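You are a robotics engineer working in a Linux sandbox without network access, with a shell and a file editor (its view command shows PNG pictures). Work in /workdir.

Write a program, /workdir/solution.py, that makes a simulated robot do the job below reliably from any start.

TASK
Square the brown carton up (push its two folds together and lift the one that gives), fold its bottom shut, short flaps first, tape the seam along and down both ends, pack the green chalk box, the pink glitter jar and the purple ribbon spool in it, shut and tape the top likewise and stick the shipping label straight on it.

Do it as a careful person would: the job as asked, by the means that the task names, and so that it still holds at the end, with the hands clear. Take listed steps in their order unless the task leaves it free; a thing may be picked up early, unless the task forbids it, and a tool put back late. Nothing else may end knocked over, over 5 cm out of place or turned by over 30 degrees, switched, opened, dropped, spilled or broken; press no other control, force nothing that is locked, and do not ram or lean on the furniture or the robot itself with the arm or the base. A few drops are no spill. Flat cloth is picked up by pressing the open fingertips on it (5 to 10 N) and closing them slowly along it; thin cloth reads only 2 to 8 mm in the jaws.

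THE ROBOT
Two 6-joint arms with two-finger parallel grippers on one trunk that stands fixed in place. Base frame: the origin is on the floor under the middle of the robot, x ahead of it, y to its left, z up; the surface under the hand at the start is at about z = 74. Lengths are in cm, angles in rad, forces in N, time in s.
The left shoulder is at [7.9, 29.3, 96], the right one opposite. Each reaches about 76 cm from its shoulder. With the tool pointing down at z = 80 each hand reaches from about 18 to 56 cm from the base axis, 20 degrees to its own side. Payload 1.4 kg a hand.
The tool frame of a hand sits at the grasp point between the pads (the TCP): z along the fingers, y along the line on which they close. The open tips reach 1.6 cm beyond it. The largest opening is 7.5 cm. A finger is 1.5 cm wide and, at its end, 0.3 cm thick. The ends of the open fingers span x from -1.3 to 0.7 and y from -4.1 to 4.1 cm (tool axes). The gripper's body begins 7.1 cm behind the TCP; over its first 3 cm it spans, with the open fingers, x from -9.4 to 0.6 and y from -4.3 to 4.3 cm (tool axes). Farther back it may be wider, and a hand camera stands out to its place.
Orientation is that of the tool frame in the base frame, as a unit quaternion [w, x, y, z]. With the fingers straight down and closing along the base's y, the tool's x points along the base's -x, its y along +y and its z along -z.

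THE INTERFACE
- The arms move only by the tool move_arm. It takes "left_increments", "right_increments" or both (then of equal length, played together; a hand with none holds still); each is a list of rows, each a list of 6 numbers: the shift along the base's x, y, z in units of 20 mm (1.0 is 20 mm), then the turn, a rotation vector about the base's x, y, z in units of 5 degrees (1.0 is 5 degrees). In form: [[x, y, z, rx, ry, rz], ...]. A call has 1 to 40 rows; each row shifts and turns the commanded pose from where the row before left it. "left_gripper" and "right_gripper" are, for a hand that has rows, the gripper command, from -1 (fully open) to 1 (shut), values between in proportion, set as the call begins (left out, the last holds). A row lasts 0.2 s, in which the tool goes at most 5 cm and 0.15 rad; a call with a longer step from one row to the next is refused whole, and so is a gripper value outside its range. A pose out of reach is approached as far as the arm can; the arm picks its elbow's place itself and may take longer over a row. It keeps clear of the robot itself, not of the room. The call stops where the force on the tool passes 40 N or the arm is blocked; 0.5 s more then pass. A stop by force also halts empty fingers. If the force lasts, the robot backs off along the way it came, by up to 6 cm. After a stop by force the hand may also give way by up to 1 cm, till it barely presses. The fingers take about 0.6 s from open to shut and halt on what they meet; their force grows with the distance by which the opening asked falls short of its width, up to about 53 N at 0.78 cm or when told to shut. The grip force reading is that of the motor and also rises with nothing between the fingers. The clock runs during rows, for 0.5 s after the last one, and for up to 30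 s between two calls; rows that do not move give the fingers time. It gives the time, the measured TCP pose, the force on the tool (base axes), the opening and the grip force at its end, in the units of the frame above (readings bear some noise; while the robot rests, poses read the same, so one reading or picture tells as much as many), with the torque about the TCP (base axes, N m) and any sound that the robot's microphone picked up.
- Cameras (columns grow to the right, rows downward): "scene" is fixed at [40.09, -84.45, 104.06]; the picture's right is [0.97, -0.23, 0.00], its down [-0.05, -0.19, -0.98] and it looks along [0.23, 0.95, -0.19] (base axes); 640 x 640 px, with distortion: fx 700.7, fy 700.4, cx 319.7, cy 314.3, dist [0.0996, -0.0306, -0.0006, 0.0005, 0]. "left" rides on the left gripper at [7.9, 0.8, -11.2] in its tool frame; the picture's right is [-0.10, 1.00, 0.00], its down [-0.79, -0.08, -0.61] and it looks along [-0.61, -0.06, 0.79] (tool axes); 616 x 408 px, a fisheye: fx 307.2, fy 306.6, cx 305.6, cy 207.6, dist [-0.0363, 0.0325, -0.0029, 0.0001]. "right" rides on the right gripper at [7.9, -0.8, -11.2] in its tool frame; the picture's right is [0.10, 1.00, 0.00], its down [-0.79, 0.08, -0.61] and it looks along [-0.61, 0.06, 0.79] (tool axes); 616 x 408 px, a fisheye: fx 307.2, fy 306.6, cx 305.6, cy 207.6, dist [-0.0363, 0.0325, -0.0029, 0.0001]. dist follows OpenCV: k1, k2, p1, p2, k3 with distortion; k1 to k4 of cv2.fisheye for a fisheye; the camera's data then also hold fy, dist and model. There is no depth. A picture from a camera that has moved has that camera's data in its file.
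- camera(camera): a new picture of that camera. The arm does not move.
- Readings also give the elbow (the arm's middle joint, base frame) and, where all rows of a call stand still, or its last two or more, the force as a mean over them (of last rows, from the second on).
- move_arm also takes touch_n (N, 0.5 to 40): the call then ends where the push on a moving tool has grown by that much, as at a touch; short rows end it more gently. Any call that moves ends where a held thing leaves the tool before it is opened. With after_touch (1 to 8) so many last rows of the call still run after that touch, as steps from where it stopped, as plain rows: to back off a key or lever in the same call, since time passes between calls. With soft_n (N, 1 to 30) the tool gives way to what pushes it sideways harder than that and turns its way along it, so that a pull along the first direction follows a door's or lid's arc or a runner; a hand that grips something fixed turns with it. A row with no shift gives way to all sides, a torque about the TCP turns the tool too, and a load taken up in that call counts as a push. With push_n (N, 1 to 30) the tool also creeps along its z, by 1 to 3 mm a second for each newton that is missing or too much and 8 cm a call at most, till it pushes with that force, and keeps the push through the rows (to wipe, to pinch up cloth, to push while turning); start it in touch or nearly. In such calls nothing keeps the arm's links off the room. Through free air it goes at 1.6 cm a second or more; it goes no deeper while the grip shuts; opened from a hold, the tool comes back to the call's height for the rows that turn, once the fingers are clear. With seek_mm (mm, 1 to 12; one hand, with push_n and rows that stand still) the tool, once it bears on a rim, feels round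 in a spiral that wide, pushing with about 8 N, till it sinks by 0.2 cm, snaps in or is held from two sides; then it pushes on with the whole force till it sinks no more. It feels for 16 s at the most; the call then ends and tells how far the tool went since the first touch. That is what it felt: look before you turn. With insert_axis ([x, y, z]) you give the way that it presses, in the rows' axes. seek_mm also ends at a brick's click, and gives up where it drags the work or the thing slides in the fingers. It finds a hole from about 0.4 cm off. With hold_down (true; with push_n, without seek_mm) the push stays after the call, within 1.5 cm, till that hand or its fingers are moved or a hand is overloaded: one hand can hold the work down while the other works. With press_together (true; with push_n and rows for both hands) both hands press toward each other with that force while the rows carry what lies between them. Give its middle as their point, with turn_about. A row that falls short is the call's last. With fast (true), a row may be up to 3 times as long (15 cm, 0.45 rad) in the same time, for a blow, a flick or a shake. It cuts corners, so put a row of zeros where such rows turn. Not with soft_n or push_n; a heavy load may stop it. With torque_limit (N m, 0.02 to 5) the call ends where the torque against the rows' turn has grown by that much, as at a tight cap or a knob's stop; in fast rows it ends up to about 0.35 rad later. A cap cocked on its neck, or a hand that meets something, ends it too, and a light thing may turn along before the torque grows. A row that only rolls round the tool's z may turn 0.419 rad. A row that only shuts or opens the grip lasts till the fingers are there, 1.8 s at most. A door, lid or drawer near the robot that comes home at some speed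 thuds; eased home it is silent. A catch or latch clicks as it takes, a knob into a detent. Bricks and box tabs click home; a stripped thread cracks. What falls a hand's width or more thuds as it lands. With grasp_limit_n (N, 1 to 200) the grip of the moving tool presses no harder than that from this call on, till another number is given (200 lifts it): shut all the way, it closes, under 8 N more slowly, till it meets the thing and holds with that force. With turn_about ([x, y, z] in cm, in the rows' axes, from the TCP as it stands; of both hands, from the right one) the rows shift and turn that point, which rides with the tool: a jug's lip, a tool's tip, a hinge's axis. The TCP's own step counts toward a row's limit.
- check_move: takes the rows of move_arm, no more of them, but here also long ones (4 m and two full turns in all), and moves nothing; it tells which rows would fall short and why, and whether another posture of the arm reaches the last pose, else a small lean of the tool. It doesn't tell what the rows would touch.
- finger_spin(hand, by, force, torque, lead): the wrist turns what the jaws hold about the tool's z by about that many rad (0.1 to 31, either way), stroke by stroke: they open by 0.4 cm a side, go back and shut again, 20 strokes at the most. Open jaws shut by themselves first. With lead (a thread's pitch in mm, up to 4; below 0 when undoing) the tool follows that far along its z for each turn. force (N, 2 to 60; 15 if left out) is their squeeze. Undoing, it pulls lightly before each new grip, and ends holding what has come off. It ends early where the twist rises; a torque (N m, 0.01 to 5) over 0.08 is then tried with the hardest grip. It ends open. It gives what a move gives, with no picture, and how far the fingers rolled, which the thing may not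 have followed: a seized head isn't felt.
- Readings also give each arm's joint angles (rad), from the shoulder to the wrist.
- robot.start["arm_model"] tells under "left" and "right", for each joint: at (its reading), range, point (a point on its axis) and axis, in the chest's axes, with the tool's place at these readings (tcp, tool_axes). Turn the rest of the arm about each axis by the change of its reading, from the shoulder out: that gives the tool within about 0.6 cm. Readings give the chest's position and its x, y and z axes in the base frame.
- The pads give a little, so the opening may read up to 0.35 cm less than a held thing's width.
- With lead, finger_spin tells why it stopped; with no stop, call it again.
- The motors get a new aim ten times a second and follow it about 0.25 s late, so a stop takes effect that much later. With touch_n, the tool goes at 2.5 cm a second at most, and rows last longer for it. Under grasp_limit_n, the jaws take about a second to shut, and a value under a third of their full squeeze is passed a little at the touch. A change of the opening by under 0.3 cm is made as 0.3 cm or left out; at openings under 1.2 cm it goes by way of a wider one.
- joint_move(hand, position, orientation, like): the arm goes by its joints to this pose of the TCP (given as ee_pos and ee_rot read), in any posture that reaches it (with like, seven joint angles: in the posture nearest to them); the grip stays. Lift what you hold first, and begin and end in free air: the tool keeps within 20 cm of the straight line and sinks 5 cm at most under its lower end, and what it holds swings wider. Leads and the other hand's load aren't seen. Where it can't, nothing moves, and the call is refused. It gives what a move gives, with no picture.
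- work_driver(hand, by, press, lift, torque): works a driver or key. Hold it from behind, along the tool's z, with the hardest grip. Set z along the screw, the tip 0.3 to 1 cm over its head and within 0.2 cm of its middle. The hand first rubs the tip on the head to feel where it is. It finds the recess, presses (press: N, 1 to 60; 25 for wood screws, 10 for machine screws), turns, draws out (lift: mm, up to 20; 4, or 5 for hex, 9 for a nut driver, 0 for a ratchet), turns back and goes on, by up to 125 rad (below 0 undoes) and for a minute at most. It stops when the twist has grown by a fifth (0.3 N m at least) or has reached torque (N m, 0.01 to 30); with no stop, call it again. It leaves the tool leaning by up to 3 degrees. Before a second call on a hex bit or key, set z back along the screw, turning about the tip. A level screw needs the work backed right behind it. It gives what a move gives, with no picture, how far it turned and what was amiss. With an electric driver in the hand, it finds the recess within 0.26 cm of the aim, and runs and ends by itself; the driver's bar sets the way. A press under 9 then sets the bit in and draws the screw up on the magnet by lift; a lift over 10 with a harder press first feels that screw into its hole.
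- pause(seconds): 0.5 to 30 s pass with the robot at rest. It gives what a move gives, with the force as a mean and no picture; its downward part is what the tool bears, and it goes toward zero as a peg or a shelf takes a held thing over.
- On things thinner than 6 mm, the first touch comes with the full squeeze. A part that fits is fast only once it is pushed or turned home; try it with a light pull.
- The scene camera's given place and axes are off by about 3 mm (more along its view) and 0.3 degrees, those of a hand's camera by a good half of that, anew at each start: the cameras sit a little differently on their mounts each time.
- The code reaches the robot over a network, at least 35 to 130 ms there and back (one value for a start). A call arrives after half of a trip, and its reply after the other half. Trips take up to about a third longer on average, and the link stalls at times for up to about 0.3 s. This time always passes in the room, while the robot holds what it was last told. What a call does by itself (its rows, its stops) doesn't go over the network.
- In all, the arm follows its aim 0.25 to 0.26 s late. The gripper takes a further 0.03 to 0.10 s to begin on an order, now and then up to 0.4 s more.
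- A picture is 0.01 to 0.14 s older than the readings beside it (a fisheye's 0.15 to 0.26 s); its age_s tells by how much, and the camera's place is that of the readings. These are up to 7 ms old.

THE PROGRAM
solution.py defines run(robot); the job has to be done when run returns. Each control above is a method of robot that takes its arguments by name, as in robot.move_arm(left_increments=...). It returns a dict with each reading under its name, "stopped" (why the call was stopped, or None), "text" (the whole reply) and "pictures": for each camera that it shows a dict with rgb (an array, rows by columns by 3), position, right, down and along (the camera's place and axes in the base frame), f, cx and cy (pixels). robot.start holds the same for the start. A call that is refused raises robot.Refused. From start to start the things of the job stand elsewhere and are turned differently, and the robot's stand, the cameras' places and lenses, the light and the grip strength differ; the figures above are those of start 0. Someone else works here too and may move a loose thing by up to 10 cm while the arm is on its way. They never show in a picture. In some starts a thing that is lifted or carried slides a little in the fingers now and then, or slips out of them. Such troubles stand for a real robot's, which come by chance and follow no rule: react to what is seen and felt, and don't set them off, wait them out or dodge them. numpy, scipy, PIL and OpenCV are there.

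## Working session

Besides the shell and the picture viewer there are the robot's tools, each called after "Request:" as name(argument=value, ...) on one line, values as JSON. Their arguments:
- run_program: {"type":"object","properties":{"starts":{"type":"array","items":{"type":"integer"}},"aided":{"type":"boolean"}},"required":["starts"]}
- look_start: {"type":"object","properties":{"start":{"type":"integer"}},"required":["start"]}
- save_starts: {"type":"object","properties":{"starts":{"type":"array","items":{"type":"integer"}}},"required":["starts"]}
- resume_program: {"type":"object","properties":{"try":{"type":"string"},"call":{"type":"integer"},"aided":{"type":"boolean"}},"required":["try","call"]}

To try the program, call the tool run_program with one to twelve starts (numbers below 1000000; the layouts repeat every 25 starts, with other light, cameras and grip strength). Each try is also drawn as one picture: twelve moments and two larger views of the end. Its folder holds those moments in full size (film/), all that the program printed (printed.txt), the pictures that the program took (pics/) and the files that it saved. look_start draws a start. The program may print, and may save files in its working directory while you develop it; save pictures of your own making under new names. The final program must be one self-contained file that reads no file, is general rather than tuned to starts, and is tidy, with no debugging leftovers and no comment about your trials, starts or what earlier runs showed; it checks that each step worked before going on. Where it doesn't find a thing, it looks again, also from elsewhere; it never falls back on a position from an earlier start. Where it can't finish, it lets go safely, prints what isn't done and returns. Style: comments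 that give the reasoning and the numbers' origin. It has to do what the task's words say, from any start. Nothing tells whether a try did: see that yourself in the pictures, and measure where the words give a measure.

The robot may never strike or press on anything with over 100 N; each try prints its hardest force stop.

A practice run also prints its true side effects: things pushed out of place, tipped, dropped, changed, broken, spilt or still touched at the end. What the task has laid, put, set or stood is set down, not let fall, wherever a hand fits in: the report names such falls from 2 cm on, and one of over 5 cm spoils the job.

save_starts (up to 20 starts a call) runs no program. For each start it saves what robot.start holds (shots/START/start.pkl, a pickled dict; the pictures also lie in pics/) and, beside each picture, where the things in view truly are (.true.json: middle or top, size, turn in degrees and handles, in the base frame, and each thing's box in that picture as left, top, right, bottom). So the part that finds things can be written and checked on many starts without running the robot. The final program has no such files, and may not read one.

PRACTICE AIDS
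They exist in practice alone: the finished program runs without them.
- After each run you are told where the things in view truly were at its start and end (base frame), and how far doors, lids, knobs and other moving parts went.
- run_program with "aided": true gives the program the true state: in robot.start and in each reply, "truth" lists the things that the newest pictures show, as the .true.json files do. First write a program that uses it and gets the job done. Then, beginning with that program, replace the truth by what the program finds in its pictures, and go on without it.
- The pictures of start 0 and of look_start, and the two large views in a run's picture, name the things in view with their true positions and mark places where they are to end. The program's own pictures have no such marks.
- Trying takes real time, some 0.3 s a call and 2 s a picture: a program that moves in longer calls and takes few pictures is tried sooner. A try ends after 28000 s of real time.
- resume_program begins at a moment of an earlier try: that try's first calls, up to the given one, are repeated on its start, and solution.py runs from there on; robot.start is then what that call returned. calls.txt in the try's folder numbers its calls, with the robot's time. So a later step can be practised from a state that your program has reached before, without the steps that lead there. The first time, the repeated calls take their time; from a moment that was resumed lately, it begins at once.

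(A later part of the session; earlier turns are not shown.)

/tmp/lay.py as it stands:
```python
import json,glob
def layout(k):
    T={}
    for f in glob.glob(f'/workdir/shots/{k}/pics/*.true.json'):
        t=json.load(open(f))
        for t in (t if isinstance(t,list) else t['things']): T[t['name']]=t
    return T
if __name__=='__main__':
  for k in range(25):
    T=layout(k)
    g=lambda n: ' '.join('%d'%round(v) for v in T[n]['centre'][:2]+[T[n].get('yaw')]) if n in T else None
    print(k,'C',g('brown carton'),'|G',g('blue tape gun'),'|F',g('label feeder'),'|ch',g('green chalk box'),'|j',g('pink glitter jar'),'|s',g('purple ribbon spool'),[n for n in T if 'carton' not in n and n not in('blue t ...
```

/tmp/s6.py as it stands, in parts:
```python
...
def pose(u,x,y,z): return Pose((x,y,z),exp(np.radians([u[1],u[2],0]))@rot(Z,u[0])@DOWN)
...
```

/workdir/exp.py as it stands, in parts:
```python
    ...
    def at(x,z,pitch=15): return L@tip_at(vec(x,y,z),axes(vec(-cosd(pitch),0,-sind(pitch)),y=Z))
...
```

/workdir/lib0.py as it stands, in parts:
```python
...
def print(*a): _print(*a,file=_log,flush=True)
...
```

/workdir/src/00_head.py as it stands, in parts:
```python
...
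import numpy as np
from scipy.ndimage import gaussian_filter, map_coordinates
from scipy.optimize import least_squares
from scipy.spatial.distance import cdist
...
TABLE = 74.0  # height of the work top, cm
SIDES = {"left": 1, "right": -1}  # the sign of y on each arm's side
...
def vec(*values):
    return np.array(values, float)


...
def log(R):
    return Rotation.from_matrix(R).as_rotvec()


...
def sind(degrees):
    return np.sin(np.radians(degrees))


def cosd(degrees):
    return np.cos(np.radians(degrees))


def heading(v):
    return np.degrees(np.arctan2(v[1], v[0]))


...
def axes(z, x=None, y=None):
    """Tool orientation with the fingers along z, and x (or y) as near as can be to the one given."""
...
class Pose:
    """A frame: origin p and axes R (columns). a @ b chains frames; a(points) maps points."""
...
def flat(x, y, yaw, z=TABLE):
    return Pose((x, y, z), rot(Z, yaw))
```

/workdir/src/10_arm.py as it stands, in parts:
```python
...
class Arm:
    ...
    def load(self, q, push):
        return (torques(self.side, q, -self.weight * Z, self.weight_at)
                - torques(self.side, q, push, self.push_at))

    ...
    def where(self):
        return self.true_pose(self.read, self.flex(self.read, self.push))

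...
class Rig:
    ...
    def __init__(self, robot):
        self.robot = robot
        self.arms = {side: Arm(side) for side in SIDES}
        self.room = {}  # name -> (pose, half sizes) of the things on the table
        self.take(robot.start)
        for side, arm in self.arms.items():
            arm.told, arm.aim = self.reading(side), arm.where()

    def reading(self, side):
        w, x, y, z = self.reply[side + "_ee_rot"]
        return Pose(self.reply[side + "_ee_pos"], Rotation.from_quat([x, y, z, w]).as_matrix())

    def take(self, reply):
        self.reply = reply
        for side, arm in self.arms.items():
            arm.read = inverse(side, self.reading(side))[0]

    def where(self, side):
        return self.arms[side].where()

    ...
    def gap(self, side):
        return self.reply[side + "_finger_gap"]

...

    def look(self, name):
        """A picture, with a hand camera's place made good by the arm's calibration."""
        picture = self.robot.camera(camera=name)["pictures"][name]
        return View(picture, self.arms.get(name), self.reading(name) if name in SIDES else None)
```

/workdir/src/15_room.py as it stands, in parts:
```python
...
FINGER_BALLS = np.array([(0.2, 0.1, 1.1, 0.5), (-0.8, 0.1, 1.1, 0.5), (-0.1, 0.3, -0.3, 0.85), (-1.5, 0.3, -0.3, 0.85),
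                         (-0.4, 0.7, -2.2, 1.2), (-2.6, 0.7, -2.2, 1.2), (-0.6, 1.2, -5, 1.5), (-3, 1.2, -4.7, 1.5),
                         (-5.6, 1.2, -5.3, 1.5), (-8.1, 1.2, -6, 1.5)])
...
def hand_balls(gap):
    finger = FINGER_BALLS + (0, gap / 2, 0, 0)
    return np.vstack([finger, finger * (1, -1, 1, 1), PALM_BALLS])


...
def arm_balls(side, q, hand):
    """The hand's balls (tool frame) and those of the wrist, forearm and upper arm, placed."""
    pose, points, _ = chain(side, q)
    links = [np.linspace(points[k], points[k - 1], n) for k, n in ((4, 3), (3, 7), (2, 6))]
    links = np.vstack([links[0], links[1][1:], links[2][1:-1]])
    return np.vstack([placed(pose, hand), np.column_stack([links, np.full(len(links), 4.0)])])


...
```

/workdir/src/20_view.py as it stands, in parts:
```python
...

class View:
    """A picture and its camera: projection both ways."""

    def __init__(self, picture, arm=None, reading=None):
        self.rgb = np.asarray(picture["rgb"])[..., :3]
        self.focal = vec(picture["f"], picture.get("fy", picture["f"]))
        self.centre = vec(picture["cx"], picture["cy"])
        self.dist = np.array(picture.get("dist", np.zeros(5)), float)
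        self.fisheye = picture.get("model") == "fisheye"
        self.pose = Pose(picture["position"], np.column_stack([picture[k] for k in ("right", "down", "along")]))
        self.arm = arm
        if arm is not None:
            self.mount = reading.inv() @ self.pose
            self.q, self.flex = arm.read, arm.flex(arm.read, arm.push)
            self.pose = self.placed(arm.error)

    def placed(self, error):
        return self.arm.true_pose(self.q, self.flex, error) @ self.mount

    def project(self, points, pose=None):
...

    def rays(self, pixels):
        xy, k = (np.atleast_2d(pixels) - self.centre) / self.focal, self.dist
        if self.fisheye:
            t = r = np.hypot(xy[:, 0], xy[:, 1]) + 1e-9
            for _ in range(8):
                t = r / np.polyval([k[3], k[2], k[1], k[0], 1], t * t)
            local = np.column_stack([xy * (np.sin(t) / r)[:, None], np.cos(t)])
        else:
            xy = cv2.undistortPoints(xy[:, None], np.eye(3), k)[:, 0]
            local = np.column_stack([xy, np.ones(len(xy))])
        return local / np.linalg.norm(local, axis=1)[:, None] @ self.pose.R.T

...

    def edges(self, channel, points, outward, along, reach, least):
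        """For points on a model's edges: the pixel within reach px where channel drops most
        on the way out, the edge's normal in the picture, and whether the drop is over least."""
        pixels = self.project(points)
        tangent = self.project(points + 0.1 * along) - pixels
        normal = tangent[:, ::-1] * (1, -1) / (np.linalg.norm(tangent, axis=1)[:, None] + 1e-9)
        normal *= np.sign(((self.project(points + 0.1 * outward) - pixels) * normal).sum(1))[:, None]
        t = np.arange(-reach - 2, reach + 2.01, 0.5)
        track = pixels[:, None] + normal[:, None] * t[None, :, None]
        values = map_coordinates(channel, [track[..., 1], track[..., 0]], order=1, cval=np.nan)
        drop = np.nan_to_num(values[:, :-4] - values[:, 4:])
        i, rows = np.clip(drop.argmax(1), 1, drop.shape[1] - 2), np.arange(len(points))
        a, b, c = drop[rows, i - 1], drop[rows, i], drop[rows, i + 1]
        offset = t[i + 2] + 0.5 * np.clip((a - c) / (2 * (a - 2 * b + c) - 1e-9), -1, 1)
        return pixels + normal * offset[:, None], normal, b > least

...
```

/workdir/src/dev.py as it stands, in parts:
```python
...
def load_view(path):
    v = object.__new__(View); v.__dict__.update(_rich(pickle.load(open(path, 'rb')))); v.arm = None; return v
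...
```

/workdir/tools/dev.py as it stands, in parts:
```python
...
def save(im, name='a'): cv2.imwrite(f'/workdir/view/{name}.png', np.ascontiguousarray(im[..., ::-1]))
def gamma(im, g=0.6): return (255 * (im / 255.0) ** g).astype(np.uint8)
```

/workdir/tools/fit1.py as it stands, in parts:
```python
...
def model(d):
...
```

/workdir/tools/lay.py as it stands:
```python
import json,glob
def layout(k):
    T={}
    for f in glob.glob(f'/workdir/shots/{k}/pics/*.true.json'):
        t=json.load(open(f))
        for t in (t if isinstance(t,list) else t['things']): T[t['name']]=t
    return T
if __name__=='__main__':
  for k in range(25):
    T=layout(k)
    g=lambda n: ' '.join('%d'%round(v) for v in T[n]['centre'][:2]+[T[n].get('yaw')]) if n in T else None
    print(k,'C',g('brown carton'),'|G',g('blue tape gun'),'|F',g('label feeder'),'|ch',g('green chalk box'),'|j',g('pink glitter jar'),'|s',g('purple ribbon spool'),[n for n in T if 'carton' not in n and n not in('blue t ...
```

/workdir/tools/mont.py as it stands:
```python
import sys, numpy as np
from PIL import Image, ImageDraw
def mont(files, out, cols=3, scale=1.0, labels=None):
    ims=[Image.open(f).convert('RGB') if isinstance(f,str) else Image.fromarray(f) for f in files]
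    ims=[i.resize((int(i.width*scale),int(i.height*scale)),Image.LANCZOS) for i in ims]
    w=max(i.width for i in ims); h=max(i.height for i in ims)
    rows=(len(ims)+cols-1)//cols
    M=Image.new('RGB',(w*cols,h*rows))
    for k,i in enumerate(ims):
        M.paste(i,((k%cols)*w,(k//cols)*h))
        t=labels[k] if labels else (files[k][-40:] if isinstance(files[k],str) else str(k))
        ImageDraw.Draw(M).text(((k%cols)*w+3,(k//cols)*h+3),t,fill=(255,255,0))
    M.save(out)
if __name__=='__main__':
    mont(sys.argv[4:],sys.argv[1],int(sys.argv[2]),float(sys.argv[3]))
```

```bash
cd /workdir && python3 - <<'E'
import cv2,numpy as np
ims=[cv2.resize(cv2.imread(f'/workdir/shots/{k}/pics/000_{s}.png'),None,fx=0.6,fy=0.6,interpolation=cv2.INTER_AREA) for k in (0,7,12,13,19,24) for s in ('left','right')]
cv2.imwrite('/tmp/m.png',np.vstack([np.hstack(ims[i:i+4]) for i in range(0,12,4)]))
E
python3 - <<'E'
import pickle,numpy as np
for k in range(25):
    s=pickle.load(open(f'/workdir/shots/{k}/start.pkl','rb'))
    print(k,np.round(s['left_ee_pos']),np.round(s['right_ee_pos']),np.round(s['left_ee_rot'],1),np.round(s['pictures']['scene']['position']),end=' | ' if k%2==0 else '\n')
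E
```

```text
0 [36. 17. 96.] [ 31. -12.  96.] [0. 0. 1. 0.] [ 40. -84. 104.] | 1 [29. 42. 95.] [ 32. -23.  96.] [-0. -0.  1.  0.] [-29. -81. 143.]
2 [ 27.  46. 100.] [ 31. -13. 101.] [ 0. -0.  1.  0.] [  7. -82. 117.] | 3 [ 27.  45. 100.] [ 31. -13. 102.] [ 0. -0.  1.  0.] [  5. -77. 115.]
4 [ 30.  16. 102.] [ 30. -15. 100.] [0. 0. 1. 0.] [  4.  98. 135.] | 5 [29. 41. 99.] [ 29. -17.  99.] [-0. -0.  1.  0.] [  44. -101.  109.]
6 [33.  8. 96.] [ 35. -24.  96.] [0. 0. 1. 0.] [  2. -77. 113.] | 7 [36. 17. 96.] [ 32. -10.  96.] [0. 0. 1. 0.] [ 20. -80. 117.]
8 [35. 17. 96.] [ 30. -14.  96.] [-0.  0.  1.  0.] [ 31. -32. 176.] | 9 [35. 49. 96.] [ 34. -20.  96.] [ 0. -0.  1.  0.] [ 26. -88. 113.]
10 [27. 45. 95.] [ 34. -21.  96.] [-0. -0.  1.  0.] [  1.  74. 125.] | 11 [30. 40. 95.] [ 33. -32. 101.] [-0. -0.  1.  0.] [-10. -81. 122.]
12 [27. 45. 95.] [ 33. -21.  96.] [-0. -0.  1.  0.] [ 20. -83. 114.] | 13 [ 33.  22. 100.] [ 26.  -8. 100.] [0. 0. 1. 0.] [ -3.  68. 121.]
14 [32. 10. 96.] [ 37. -26.  96.] [0. 0. 1. 0.] [ -2. -75. 119.] | 15 [28. 43. 95.] [ 34. -20.  96.] [-0. -0.  1.  0.] [ 11. -86. 106.]
16 [ 28.  44. 101.] [ 29. -16. 100.] [-0. -0.  1.  0.] [ 22. 124. 114.] | 17 [38. 22. 96.] [ 31. -12. 100.] [ 0.  0.  1. -0.] [ 15. -75. 114.]
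18 [32. 11. 96.] [ 34. -20.  96.] [ 0.  0.  1. -0.] [ 36. -94. 105.] | 19 [34. 21. 96.] [ 32. -12.  96.] [0. 0. 1. 0.] [ -3. -79. 117.]
20 [30. 55. 96.] [ 31. -12.  96.] [ 0. -0.  1.  0.] [ 31. -77. 120.] | 21 [32. 10. 96.] [ 37. -25.  96.] [ 0.  0.  1. -0.] [ 17.  -1. 171.]
22 [29. 41. 95.] [ 37. -27.  96.] [-0. -0.  1.  0.] [-21. -72. 108.] | 23 [ 30.  15. 102.] [ 31. -12.  96.] [ 0.  0.  1. -0.] [ -2. -77. 116.]
24 [30. 38. 95.] [ 29. -31.  98.] [-0. -0.  1.  0.] [ 19.  18. 181.] | 
```

View /tmp/m.png

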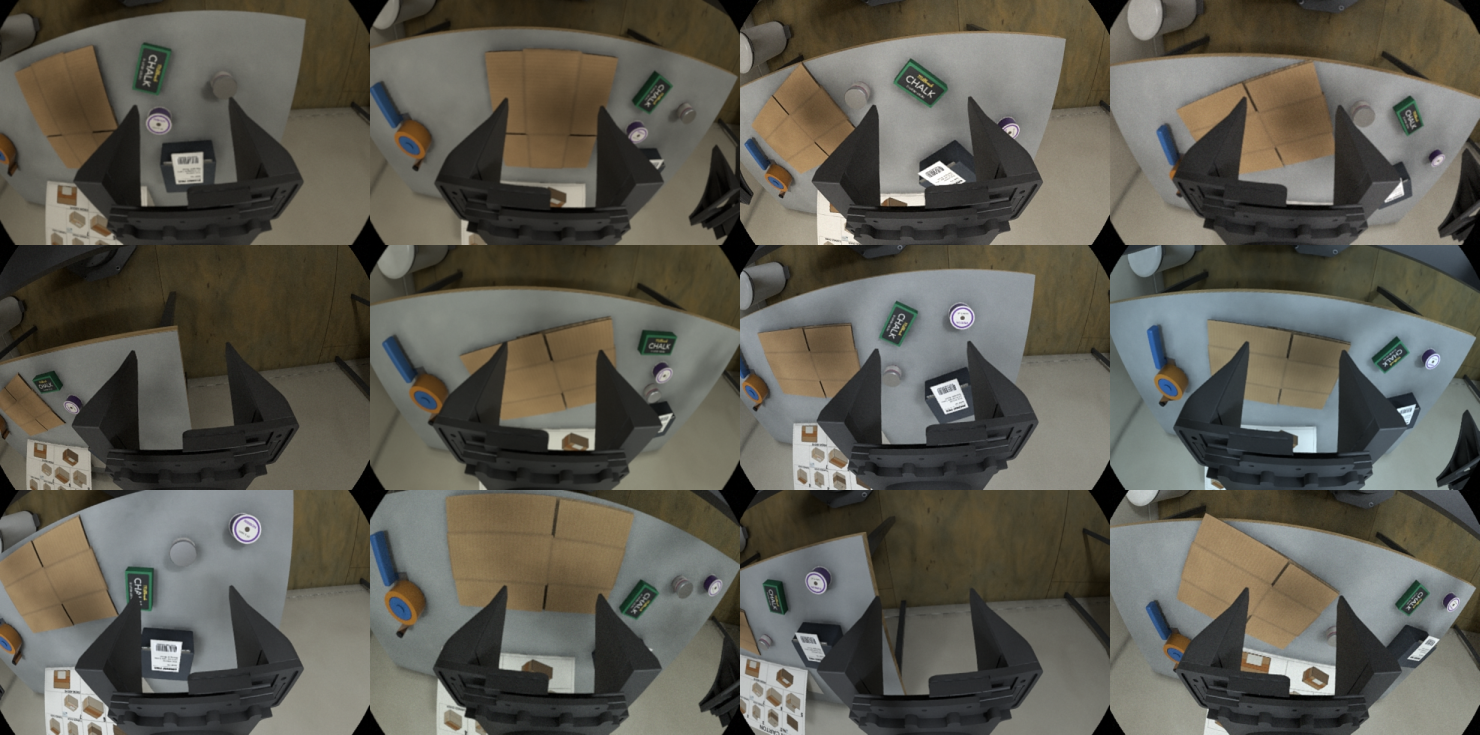

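```bash
cd /workdir && cat > /tmp/e.py <<'E'
exec(open('/workdir/tools/dev.py').read())
from lay import layout
ims=[]
for k in range(25):
    T=layout(k); s=pickle.load(open(f'/workdir/shots/{k}/start.pkl','rb'))
    for cam in ('left','right'):
        v=View(s['pictures'][cam]); 
        t=[t for t in json.load(open(f'/workdir/shots/{k}/pics/000_{cam}.true.json')) if 'jar' in t['name']]
        if not t: continue
        x0,y0,x1,y1=t[0]['box']; c=((x0+x1)/2,(y0+y1)/2); w=int(max(x1-x0,y1-y0)*1.6)
        ims.append(cv2.resize(cv2.getRectSubPix(np.ascontiguousarray(v.rgb),(w,w),c),(150,150),interpolation=cv2.INTER_CUBIC))
ims=ims[:32]; ims+=[ims[0]*0]*(-len(ims)%8)
save(np.vstack([np.hstack(ims[i:i+8]) for i in range(0,len(ims),8)]))
E
python3 /tmp/e.py
```

```text
Traceback (most recent call last):
  File "/tmp/e.py", line 8, in <module>
    t=[t for t in json.load(open(f'/workdir/shots/{k}/pics/000_{cam}.true.json')) if 'jar' in t['name']]
                                                                                              ~^^^^^^^^
TypeError: string indices must be integers, not 'str'
```

View /workdir/view/a.png

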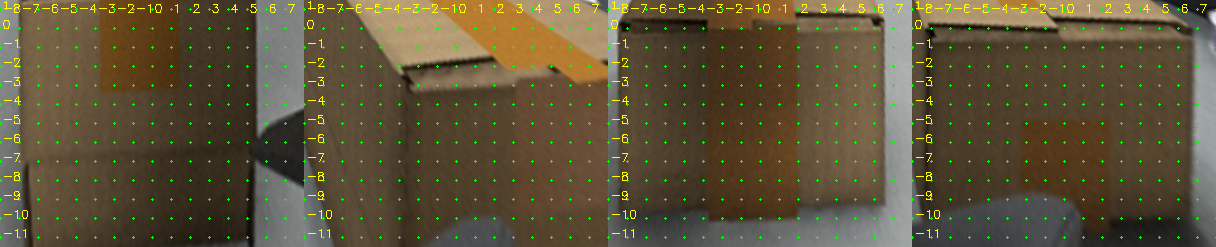

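```bash
cd /workdir && sed -i "s/000_{cam}.true.json')) if/000_{cam}.true.json'))['things'] if/" /tmp/e.py && rm view/a.png && python3 /tmp/e.py
```

```text
Traceback (most recent call last):
  File "/tmp/e.py", line 10, in <module>
    x0,y0,x1,y1=t[0]['box']; c=((x0+x1)/2,(y0+y1)/2); w=int(max(x1-x0,y1-y0)*1.6)
                ~~~~^^^^^^^
KeyError: 'box'
```

View /workdir/view/a.png

```text
The path /workdir/view/a.png does not exist. Please provide a valid path.
```

```bash
cd /workdir && sed -i "s/if 'jar' in t\['name'\]\]/if 'jar' in t['name'] and 'box' in t]/" /tmp/e.py && python3 /tmp/e.py
```

```text
(no output)
```

View /workdir/view/a.png

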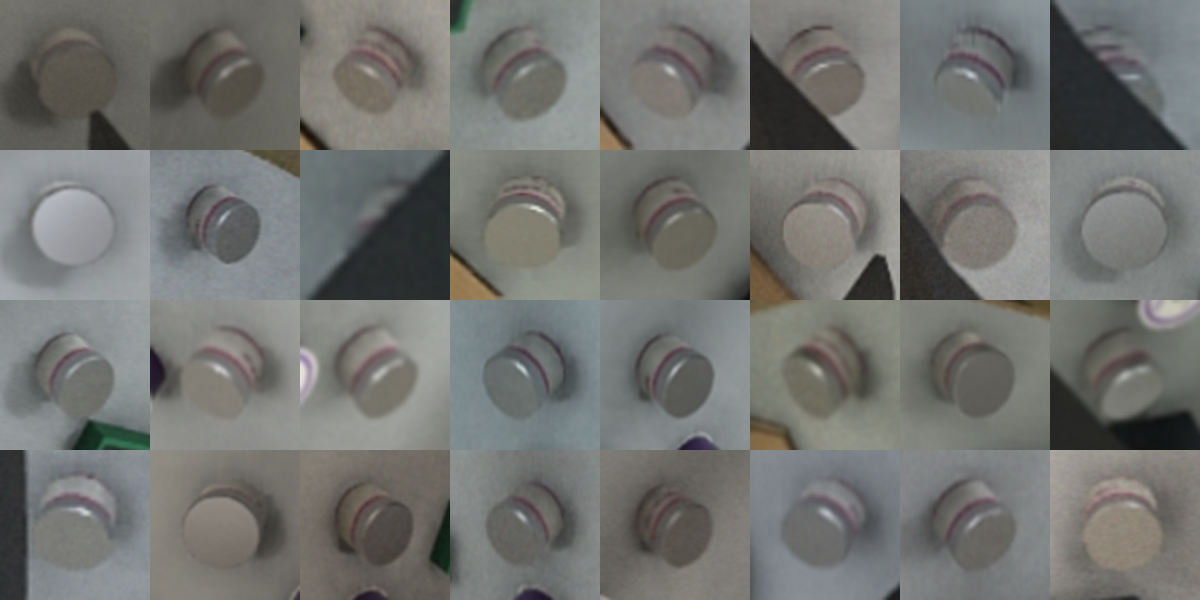

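```bash
cd /workdir && cat > /tmp/e.py <<'E'
exec(open('/workdir/tools/dev.py').read())
gx,gy=np.meshgrid(np.arange(38,62,1.),np.arange(-60,25,1.)); G=np.column_stack([gx.ravel(),gy.ravel(),np.full(gx.size,74)])
names=['carton','gun','chalk','jar','spool','feeder','label','leaflet','all']; P={n:[] for n in names}; greys=[]
for k in range(25):
    s=pickle.load(open(f'/workdir/shots/{k}/start.pkl','rb'))
    for cam in ('left','right'):
        v=View(s['pictures'][cam]); rgb=cv2.GaussianBlur(v.rgb.astype(np.float32),(0,0),0.8)
        px=v.project(G).astype(int); ok=(px[:,0]>=0)&(px[:,0]<616)&(px[:,1]>=0)&(px[:,1]<408); c=rgb[px[ok,1],px[ok,0]]
        c=c[(c.max(1)<1.35*c.min(1))]; c=c[c[:,1]>0.65*np.percentile(c[:,1],85)]; grey=np.median(c,0); greys.append(grey)
        n=(rgb+3)/(grey+3)
        for t in json.load(open(f'/workdir/shots/{k}/pics/000_{cam}.true.json'))['things']:
            for nm in names:
                if nm in t['name'] and 'box' in t and not (nm=='label' and 'feeder' in t['name']):
                    x0,y0,x1,y1=t['box']; P[nm].append(n[max(0,y0):y1,max(0,x0):x1].reshape(-1,3)[::1 if nm in('jar','spool','chalk','label') else 5])
        P['all'].append(n[::4,::4][v.rgb[::4,::4].max(2)>8])
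greys=np.array(greys); print(greys.min(0),greys.max(0),np.log(greys[:,[0,2]]/greys[:,1:2]).min(0),np.log(greys[:,[0,2]]/greys[:,1:2]).max(0))
ims=[]
for nm in names:
    if not P[nm]: ims.append(np.zeros((360,360,3),np.uint8)); continue
    p=np.vstack(P[nm]); a=np.log(p[:,0]/p[:,1]); b=np.log(p[:,2]/p[:,1]); i=np.clip((a*120+180).astype(int),0,359); j=np.clip((180-b*120).astype(int),0,359)
    H=np.zeros((360,360)); np.add.at(H,(j,i),1); C=np.zeros((360,360,3)); np.add.at(C,(j,i),p); C/=np.maximum(H,1)[...,None]
    im=np.clip(C/np.maximum(C.max(2,keepdims=True),1e-3)*np.clip(np.log1p(H)/np.log1p(H.max())*1.5,0,1)[...,None]*255,0,255).astype(np.uint8)
    for t in np.arange(-1.5,1.6,0.5):
        q=int(t*120+180); im[::6,min(q,359)]=90; im[min(q,359),::6]=90
    cv2.putText(im,nm,(3,15),0,0.5,(255,255,0)); ims.append(im)
save(np.vstack([np.hstack(ims[i:i+3]) for i in range(0,9,3)]))
E
python3 /tmp/e.py
```

```text
[101.58 101.17  93.07] [172.42 168.62 166.18] [-0.13 -0.09] [0.06 0.07]
```

View /workdir/view/a.png

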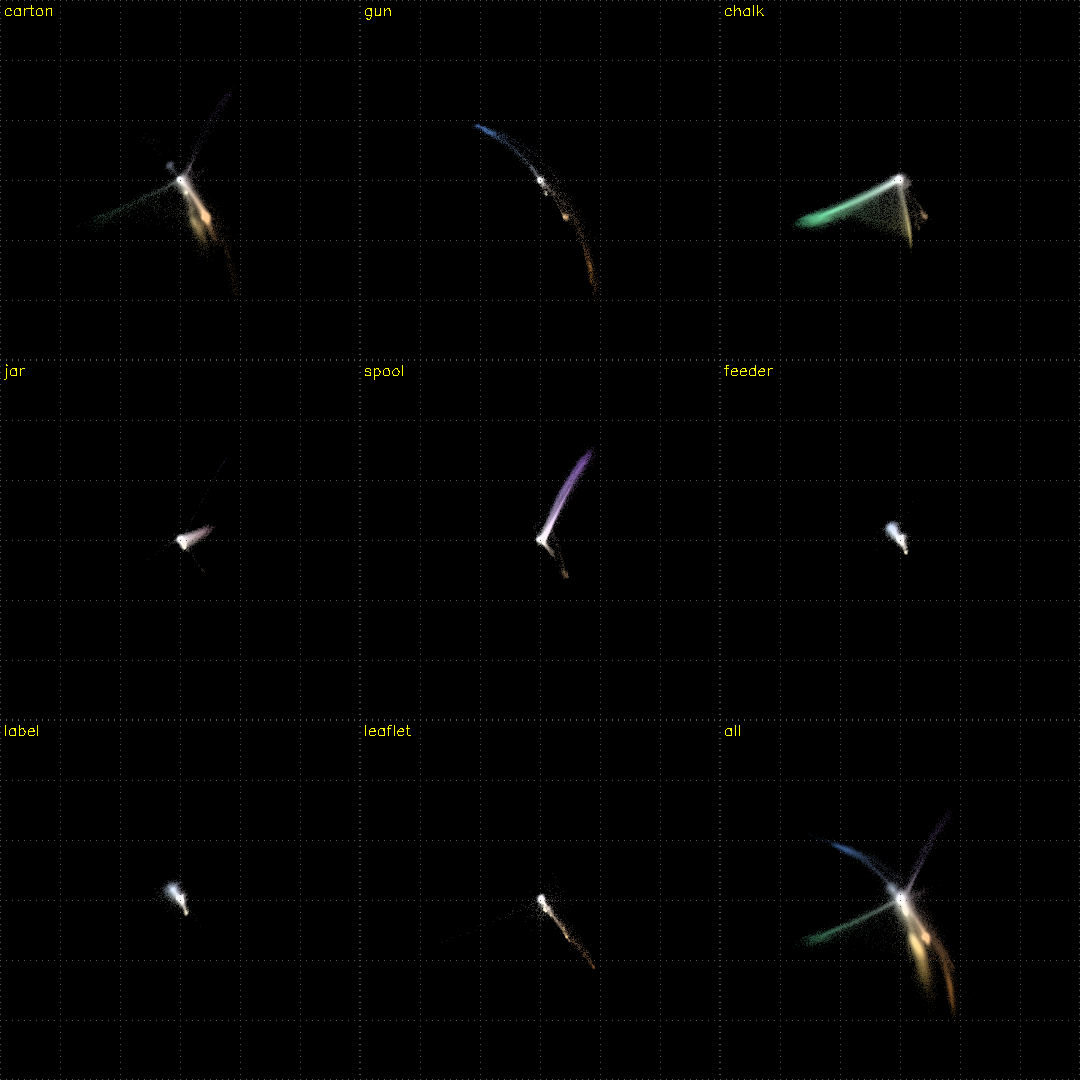

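```bash
cd /workdir
python3 - <<'E'
import sys; sys.path.insert(0,'/workdir/tools')
from lay import layout
for k in (8,10,21): print({n:{a:b for a,b in t.items() if a not in('name','box')} for n,t in layout(k).items() if 'leaf' in n or 'gun' in n})
import pickle,glob
n,o=pickle.load(open(glob.glob('/workdir/runs/065*/ckpt_free.pkl')[0],'rb'))
print([t for t in o[0][2]['reply']['truth'] if 'leaf' in t['name'] or 'gun' in t['name']])
E
python3 - <<'E'
s=open('/workdir/src/20_view.py').read()
s=s.replace('''class View:
    """A picture and its camera: projection both ways."""

    def __init__(self, picture, arm=None, reading=None):
''','''# Colours as (log R/G, log B/G) against the grey table, which takes out the light and the
# camera's cast, and the angle (degrees) by which a pixel's hue may differ. Read off pictures.
TINTS = {"card": (0.21, -0.31, 12), "floor": (0.11, -0.38, 25), "orange": (0.42, -0.8, 12), "blue": (-0.47, 0.42, 20),
         "green": (-0.6, -0.27, 20), "purple": (0.25, 0.48, 20), "pink": (0.14, 0.05, 28), "slate": (-0.08, 0.12, 35)}


class View:
    """A picture and its camera: projection both ways, and where each colour is."""

    def __init__(self, picture, arm=None, reading=None):
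''')
s=s.replace('''            self.pose = self.placed(arm.error)

''','''            self.pose = self.placed(arm.error)
        self.hidden = np.zeros(self.rgb.shape[:2], np.uint8)
        self.tints = {}

''')
a=s.index("    def rays(self"); b=s.index("    def edges(self")
s=s[:a]+'''    def sample(self, channel, points):
        """A channel's values where points appear; nil outside the picture."""
        return map_coordinates(channel, self.project(points).T[::-1], order=1)

    def hide(self, groups):
        """Marks what the arms cover. groups: lists of balls, each list a convex piece."""
        for balls in groups:
            rays = balls[:, :3] - self.pose.p
            far = np.linalg.norm(rays, axis=1)
            seen = (rays @ self.pose.R[:, 2] > 0.3 * far) & (far > balls[:, 3] + 1)
            if seen.any():
                radii = self.focal[0] * np.tan(np.arcsin(balls[seen, 3] / far[seen]).clip(0, 0.8))
                rims = self.project(balls[seen, :3])[:, None] + radii[:, None, None] * circle(1, 0, 12)[:, :2]
                cv2.fillConvexPoly(self.hidden, cv2.convexHull(rims.reshape(-1, 2).astype(np.int32)), 1)

    def balance(self, last):
        """Measures colours against the table's, or against last where too little of it is in view."""
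        rgb = gaussian_filter(self.rgb.astype(np.float32), (0.7, 0.7, 0)) + 3
        spots = table_grid(vec(35, -60), vec(65, 25), 1.0).reshape(-1, 3)
        seen = np.column_stack([self.sample(rgb[..., k] * (1 - self.hidden), spots) for k in range(3)])
        seen = seen[(seen.min(1) > 60) & (seen.max(1) < (1.35 if last is None else 1.12) * (seen / (1 if last is None else last / last[1])).min(1))]
        self.grey = last
        if len(seen) > 300 or last is None:
            self.grey = np.median(seen[seen[:, 1] > 0.7 * np.percentile(seen[:, 1], 80)], 0) if len(seen) else np.full(3, 140.0)
        rgb /= self.grey
        self.light, self.chroma = rgb[..., 1], np.log(rgb[..., ::2] / rgb[..., 1:2])

    def tint(self, name):
        """For each pixel: 1 where it has that colour, -1 where it has another, 0 where one cannot tell."""
        if name not in self.tints:
            strength = np.linalg.norm(self.chroma, axis=2)
            if name == "white":  # 1.5 times as bright as the table and more; the closing fills in print
                score = 6 * (cv2.morphologyEx(self.light, cv2.MORPH_CLOSE, np.ones((5, 5))) - 1.25 - strength)
            elif name == "table":
                score = np.minimum(25 * (0.09 - strength), 6 * np.minimum(self.light - 0.45, 1.3 - self.light))
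            else:
                *colour, spread = TINTS[name]
                along, across = (self.chroma @ np.array([colour, (-colour[1], colour[0])]).T / np.dot(colour, colour)).transpose(2, 0, 1)
                off = np.degrees(np.abs(np.arctan2(across, along)))
                score = np.minimum(4 * along - (3 if name == "orange" else 2), 3 * (1 - off / spread))
                if name == "slate":
                    score = np.minimum(score, 8 * (0.7 - self.light))
            black = (self.light < 0.5) & (strength < 0.09) | (self.light < 0.1)  # grippers, print, the lens's rim
            self.tints[name] = np.where(black | (self.hidden > 0), 0, np.clip(score, -1, 1)).astype(np.float32)
        return self.tints[name]

'''+s[b:]
s+='''

def table_grid(low, high, step, z=TABLE):
    """Points on a level, as an array by x and y."""
    x, y = np.meshgrid(np.arange(low[0], high[0], step), np.arange(low[1], high[1], step), indexing="ij")
    return np.stack([x, y, np.full_like(x, z)], axis=2)


def circle(radius, z, count=24):
    turn = np.linspace(0, 360, count, endpoint=False)
    return np.column_stack([radius * cosd(turn), radius * sind(turn), np.full(count, z)])
'''
open('/workdir/src/20_view.py','w').write(s)
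s=open('/workdir/src/10_arm.py').read()
a=s.index("    def look(self")
s=s[:a]+'''    def look(self, name):
        """A picture, with a hand camera's place made good by the arm's calibration."""
        picture = self.robot.camera(camera=name)["pictures"][name]
        view = View(picture, self.arms.get(name), self.reading(name) if name in SIDES else None)
        for side, arm in self.arms.items():
            hand = placed(self.where(side), hand_balls(self.gap(side)))
            links, count = arm_balls(side, arm.read, np.zeros((0, 4))), len(FINGER_BALLS)
            view.hide([hand[:count], hand[count:2 * count], hand[2 * count:2 * count + 9]])
            if side != name:
                view.hide([hand[2 * count:], links[:3], links[2:9], links[8:]])
        view.balance(self.greys.get(name))
        self.greys[name] = view.grey
        return view
'''
s=s.replace("        self.take(robot.start)\n","        self.greys = {}  # camera -> the table's colour in its last picture\n        self.take(robot.start)\n")
open('/workdir/src/10_arm.py','w').write(s)
E
cat > src/22_fit.py <<'E'


# ---------------------------------------------------------------- fitting models to pictures
# A model is a list of convex parts, (corner points, colour), the nearer ones last.

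class Patch:
    """The part of a picture round a thing, redrawn as a pinhole camera aimed at it would see it,
    so that straight edges are straight."""

    def __init__(self, view, centre, radius):
        ray = centre - view.pose.p
        half = np.tan(np.arcsin(min(radius / np.linalg.norm(ray), 0.75)))
        self.view, self.pose = view, Pose(view.pose.p, axes(ray, x=view.pose.R[:, 0]))
        self.size = int(np.clip(2 * half * view.focal[0], 150, 330))
        self.focal = self.size / 2 / half
        u, v = np.meshgrid(*[(np.arange(self.size) - self.size / 2) / self.focal] * 2)
        source = view.project(self.pose(np.column_stack([u.ravel(), v.ravel(), np.ones(u.size)])))
        self.source, self.tints = source.reshape(self.size, self.size, 2).astype(np.float32), {}

    def tint(self, name):
        if name not in self.tints:
            self.tints[name] = cv2.remap(self.view.tint(name), self.source, None, cv2.INTER_LINEAR)
        return self.tints[name]

    def masks(self, parts):
        """For each colour, the pixels in which the model shows it."""
        colours = list({colour for _, colour in parts})
        canvas = np.zeros((self.size, self.size), np.uint8)
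        for points, colour in parts:
            local = (points - self.pose.p) @ self.pose.R
            pixels = local[:, :2] / np.maximum(local[:, 2:], 2) * self.focal + self.size / 2
            cv2.fillConvexPoly(canvas, cv2.convexHull((16 * pixels).astype(np.int32)), colours.index(colour) + 1, shift=4)
        return {colour: (canvas == k + 1).view(np.uint8) for k, colour in enumerate(colours) if colour}

    def evidence(self, parts):
        return sum(cv2.mean(self.tint(colour), mask)[0] * cv2.countNonZero(mask) for colour, mask in self.masks(parts).items())


def agreement(patches, parts):
    """Of all pixels that have a colour in the model or in the pictures, the share that has it in both."""
    both = either = 0
    for patch in patches:
        masks = patch.masks(parts)
        near = cv2.dilate(sum(masks.values()), np.ones((patch.size // 10,) * 2, np.uint8)) > 0
        for colour, mask in masks.items():
            tint = patch.tint(colour)
            both += ((tint > 0) & (mask > 0)).sum()
            either += ((tint > 0) & near | (tint < 0) & (mask > 0)).sum()
    return both / (either + 100)


def fit(patches, model, guesses, steps):
    """The numbers for which model(*numbers) best covers its colours, and how well it then agrees.
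    Every guess is improved a little, the best one to the end."""
    def improve(start, scale, tries):
        found = minimize(lambda u: -sum(patch.evidence(model(*u * steps)) for patch in patches), start, method="Nelder-Mead",
                         options={"initial_simplex": start + scale * np.vstack([0 * start, np.eye(len(start))]),
                                  "maxfev": tries * len(start), "xatol": 0.01, "fatol": np.inf})
        return found.fun, found.x

    best = min((improve(np.divide(guess, steps), 1, 15) for guess in guesses), key=lambda found: found[0])[1]
    for scale in (-1, 0.3):
        best = improve(best, scale, 40)[1]
    return best * steps, agreement(patches, model(*best * steps))


def patches_of(views, centre, radius, count=4):
    """Patches from the nearest views that show centre and much of what is round it."""
    spots = centre + np.vstack([circle(0.2 * radius, 0, 8), circle(0.5 * radius, 0, 8)])
    shown = {view: view.sample(1.0 - view.hidden, spots).mean() for view in views}
    views = sorted((view for view in views if shown[view] > 0.4), key=lambda view: np.linalg.norm(view.pose.p - centre) / shown[view] ** 2)
    return [Patch(view, centre, radius) for view in views[:count]]


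def colour_map(views, colour, grid):
    """The mean evidence of a colour on a grid of points, over the views that see each."""
    seen = np.array([view.sample(view.tint(colour), grid.reshape(-1, 3)) for view in views])
    return (seen.sum(0) / (np.abs(seen).sum(0) + 0.3)).reshape(grid.shape[:2])


def spot(views, colour, z, size, low, high):
    """The places, best first, where a blot of a colour and about that size lies on a level."""
    step = min(1.0, size / 12)
    grid = table_grid(low, high, step, z)
    blots = gaussian_filter(np.maximum(colour_map(views, colour, grid), 0), size / 3 / step, mode="constant")
    peaks = np.argwhere((blots == maximum_filter(blots, int(size / step))) & (blots > max(0.02, 0.3 * blots.max())))
    return [grid[i, j] for i, j in sorted(peaks, key=lambda peak: -blots[tuple(peak)])[:3]]
E
sed -i 's/from scipy.ndimage import gaussian_filter, map_coordinates/from scipy.ndimage import gaussian_filter, map_coordinates, maximum_filter/; s/from scipy.optimize import least_squares/from scipy.optimize import least_squares, minimize/' src/00_head.py
```

```text
{}
{'leaflet': {'centre': [74.3, -20.0, 87.3], 'size': [42.0, 19.3, 26.5], 'yaw': -105.0, 'tilt': 0, 'foot_top_z': [74.0, 100.5]}}
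{'blue tape gun': {'centre': [55.7, -48.4, 76.9], 'size': [30.7, 12.5, 5.8], 'yaw': 7.0, 'tilt': 0, 'foot_top_z': [74.0, 79.8], 'handles': [[46.7, -51.3, 76.9]]}}
[{'name': 'blue tape gun', 'centre': [43.4, -52.2, 76.9], 'size': [30.7, 12.5, 5.8], 'yaw': 60.0, 'tilt': 0, 'foot_top_z': [74.0, 79.8], 'handles': [[40.3, -61.1, 76.9]]}, {'name': 'leaflet', 'centre': [84.4, -22.0, 87.3], 'size': [42.0, 19.3, 26.5], 'yaw': -90.0, 'tilt': 0, 'foot_top_z': [74.0, 100.5]}]
```

```bash
cd /workdir && cat > src/25_shapes.py <<'E'


# ---------------------------------------------------------------- the things on the table
# Each has its origin on the table; the sizes (cm) are measured in calibrated pictures.

def cuboid(low, high):
    return np.array([(x, y, z) for x in (low[0], high[0]) for y in (low[1], high[1]) for z in (low[2], high[2])], float)


def drum(radius, low, high):
    return np.vstack([circle(radius, low), circle(radius, high)])


LABEL = cuboid((-5, -3.1, 7.5), (5, 3.1, 7.5))
SHAPES = {
    "flat carton": [(cuboid((-16.7, -12, 0.5), (16.7, 12, 1.1)), "card")],
    "gun": [(drum(5.5, 0.5, 5.3) + (-10.5, 6.2, 0), "orange"), (circle(3.75, 5.3) + (-10.5, 6.2, 0), "blue"),
            (cuboid((-29.8, 2.3, 1.3), (-17, 4.4, 4.5)), "blue")],
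    "chalk box": [(cuboid((-4.4, -2.6, 0), (4.4, 2.6, 2.4)), "green"), (cuboid((-3.9, -2.1, 2.4), (3.9, 2.1, 2.4)), None)],
    "glitter jar": [(drum(2.2, 1.95, 2.5), "pink"), (drum(2.3, 2.5, 3.6), None)],  # all else of it is as grey as the table
    "ribbon spool": [(drum(2.5, 0.2, 2.8), "purple"), (circle(2.6, 2.8), None), (circle(2.5, 2.8), "white")],
    "feeder": [(cuboid((-1.4, -6, 0), (9.2, 6, 7.3)), "slate"), (LABEL, "white")],  # under the label's middle, x away from the robot
    "leaflet": [(np.array([(x, y, z) for x, z in ((0, 0), (13.4, 26.5)) for y in (-21, 21)]), "white")],
}
# To search for each: a colour of it, that colour's middle in its frame and width, and headings to try.
CLUES = {"flat carton": ("card", (0, 0, 1), 24, (0, 45, 90, 135)), "gun": ("orange", (-10.5, 6.2, 4.5), 10, range(0, 360, 30)),
         "chalk box": ("green", (0, 0, 1.8), 7, (0, 45, 90, 135)), "glitter jar": ("pink", (0, 0, 2.2), 4.5, (0,)),
         "ribbon spool": ("purple", (0, 0, 1.8), 5, (0,)), "feeder": ("slate", (4, 0, 5), 12, (-40, 0, 40)),
         "leaflet": ("white", (3, 0, 6), 24, (0,))}
EVERYWHERE = vec(20, -90), vec(95, 45)


def posed(pose, parts):
    return [(pose(points), colour) for points, colour in parts]


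def refine(views, name, guesses):
    """The pose, near the guesses, in which a thing's shape fits the views best, and how well."""
    points = np.vstack([points for points, _ in SHAPES[name]])
    middle = (points.min(0) + points.max(0)) / 2
    centres = np.array([guess(middle) for guess in guesses])
    radius = 1.1 * np.linalg.norm(points - middle, axis=1).max() + 2 + np.ptp(centres, axis=0).max() / 2
    patches = patches_of(views, centres.mean(0), radius)
    if not patches:
        return guesses[0], 0.0

    def pose(x, y, yaw=0.0):
        return flat(x, y, yaw) @ Pose(-middle * (1, 1, 0))

    free = 2 if name in ("glitter jar", "ribbon spool") else 3
    numbers, quality = fit(patches, lambda *numbers: posed(pose(*numbers), SHAPES[name]),
                           [vec(*guess(middle)[:2], heading(guess.R[:, 0]))[:free] for guess in guesses],
                           vec(radius / 8, radius / 8, 10)[:free])
    return pose(*numbers), quality


def search(views, name, area=EVERYWHERE):
    """Looks for a thing all over an area: its pose and how well it fits there."""
    colour, middle, size, headings = CLUES[name]
    found = [refine(views, name, [flat(*place[:2], yaw) @ Pose(vec(-1, -1, 0) * middle) for yaw in headings])
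             for place in spot(views, colour, TABLE + middle[2], size, *area)]
    return max(found, key=lambda found: found[1], default=(None, 0.0))
E
cat >> tools/dev.py <<'E'
def overlay(patch, parts, size=300):
    k=size/patch.size; im=cv2.resize(cv2.remap(np.ascontiguousarray(patch.view.rgb),patch.source,None,cv2.INTER_CUBIC),(size,size),interpolation=cv2.INTER_CUBIC); im=gamma(im,0.8)
    hid=cv2.resize(cv2.remap(patch.view.hidden,patch.source,None,cv2.INTER_NEAREST),(size,size)); im[hid>0,2]=np.minimum(255,im[hid>0,2].astype(int)+60)
    for pts,c in parts:
        l=(pts-patch.pose.p)@patch.pose.R; px=(l[:,:2]/np.maximum(l[:,2:],2)*patch.focal+patch.size/2+0.5)*k-0.5
        cv2.polylines(im,[cv2.convexHull((16*px).astype(np.int32))],True,(0,255,255) if c else (255,255,0),1,cv2.LINE_AA,4)
    return im
def grid(ims,cols):
    ims=list(ims)+[ims[0]*0]*(-len(ims)%cols); return np.vstack([np.hstack(ims[i:i+cols]) for i in range(0,len(ims),cols)])
def tint_im(patch,c,size=300):
    t=cv2.resize(patch.tint(c),(size,size)); return np.dstack([(127+127*t).astype(np.uint8)]*3)
class StartRobot:
    def __init__(s,k): s.start=pickle.load(open(f'/workdir/shots/{k}/start.pkl','rb'))
    def camera(s,camera): return s.start
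E
cat > /tmp/e.py <<'E'
exec(open('/workdir/tools/dev.py').read())
import time
ims=[]
v=load_view('/workdir/runs/058_start8/v_items.pkl'); v.hidden=np.zeros((408,616),np.uint8); v.tints={}; v.balance(None)
w=load_view('/workdir/runs/058_start8/v_spool.pkl'); w.hidden=np.zeros((408,616),np.uint8); w.tints={}; w.balance(None)
for n,vv in (('chalk box',v),('glitter jar',v),('ribbon spool',w),('feeder',w),('leaflet',w)):
    t=time.time(); p,q=search([vv],n); print(n,p.p,heading(p.R[:,0]),q,time.time()-t)
    P=Patch(vv,p(np.vstack([a for a,_ in SHAPES[n]]).mean(0)),{'feeder':12,'leaflet':30,'chalk box':6}.get(n,4)); ims+=[overlay(P,posed(p,SHAPES[n])),tint_im(P,CLUES[n][0])]
ims+=[overlay(Patch(v,vec(37,15,76),4),[]),overlay(Patch(w,vec(65.7,1,75.5),4),[])]
save(grid(ims,4))
E
python3 /tmp/e.py
```

```text
chalk box [44.97 23.83 74.  ] 84.39942873542853 0.7998500749625187 0.07158660888671875Traceback (most recent call last):
  File "/tmp/e.py", line 7, in <module>
    t=time.time(); p,q=search([vv],n); print(n,p.p,heading(p.R[:,0]),q,time.time()-t)
                                               ^^^
AttributeError: 'NoneType' object has no attribute 'p'
```

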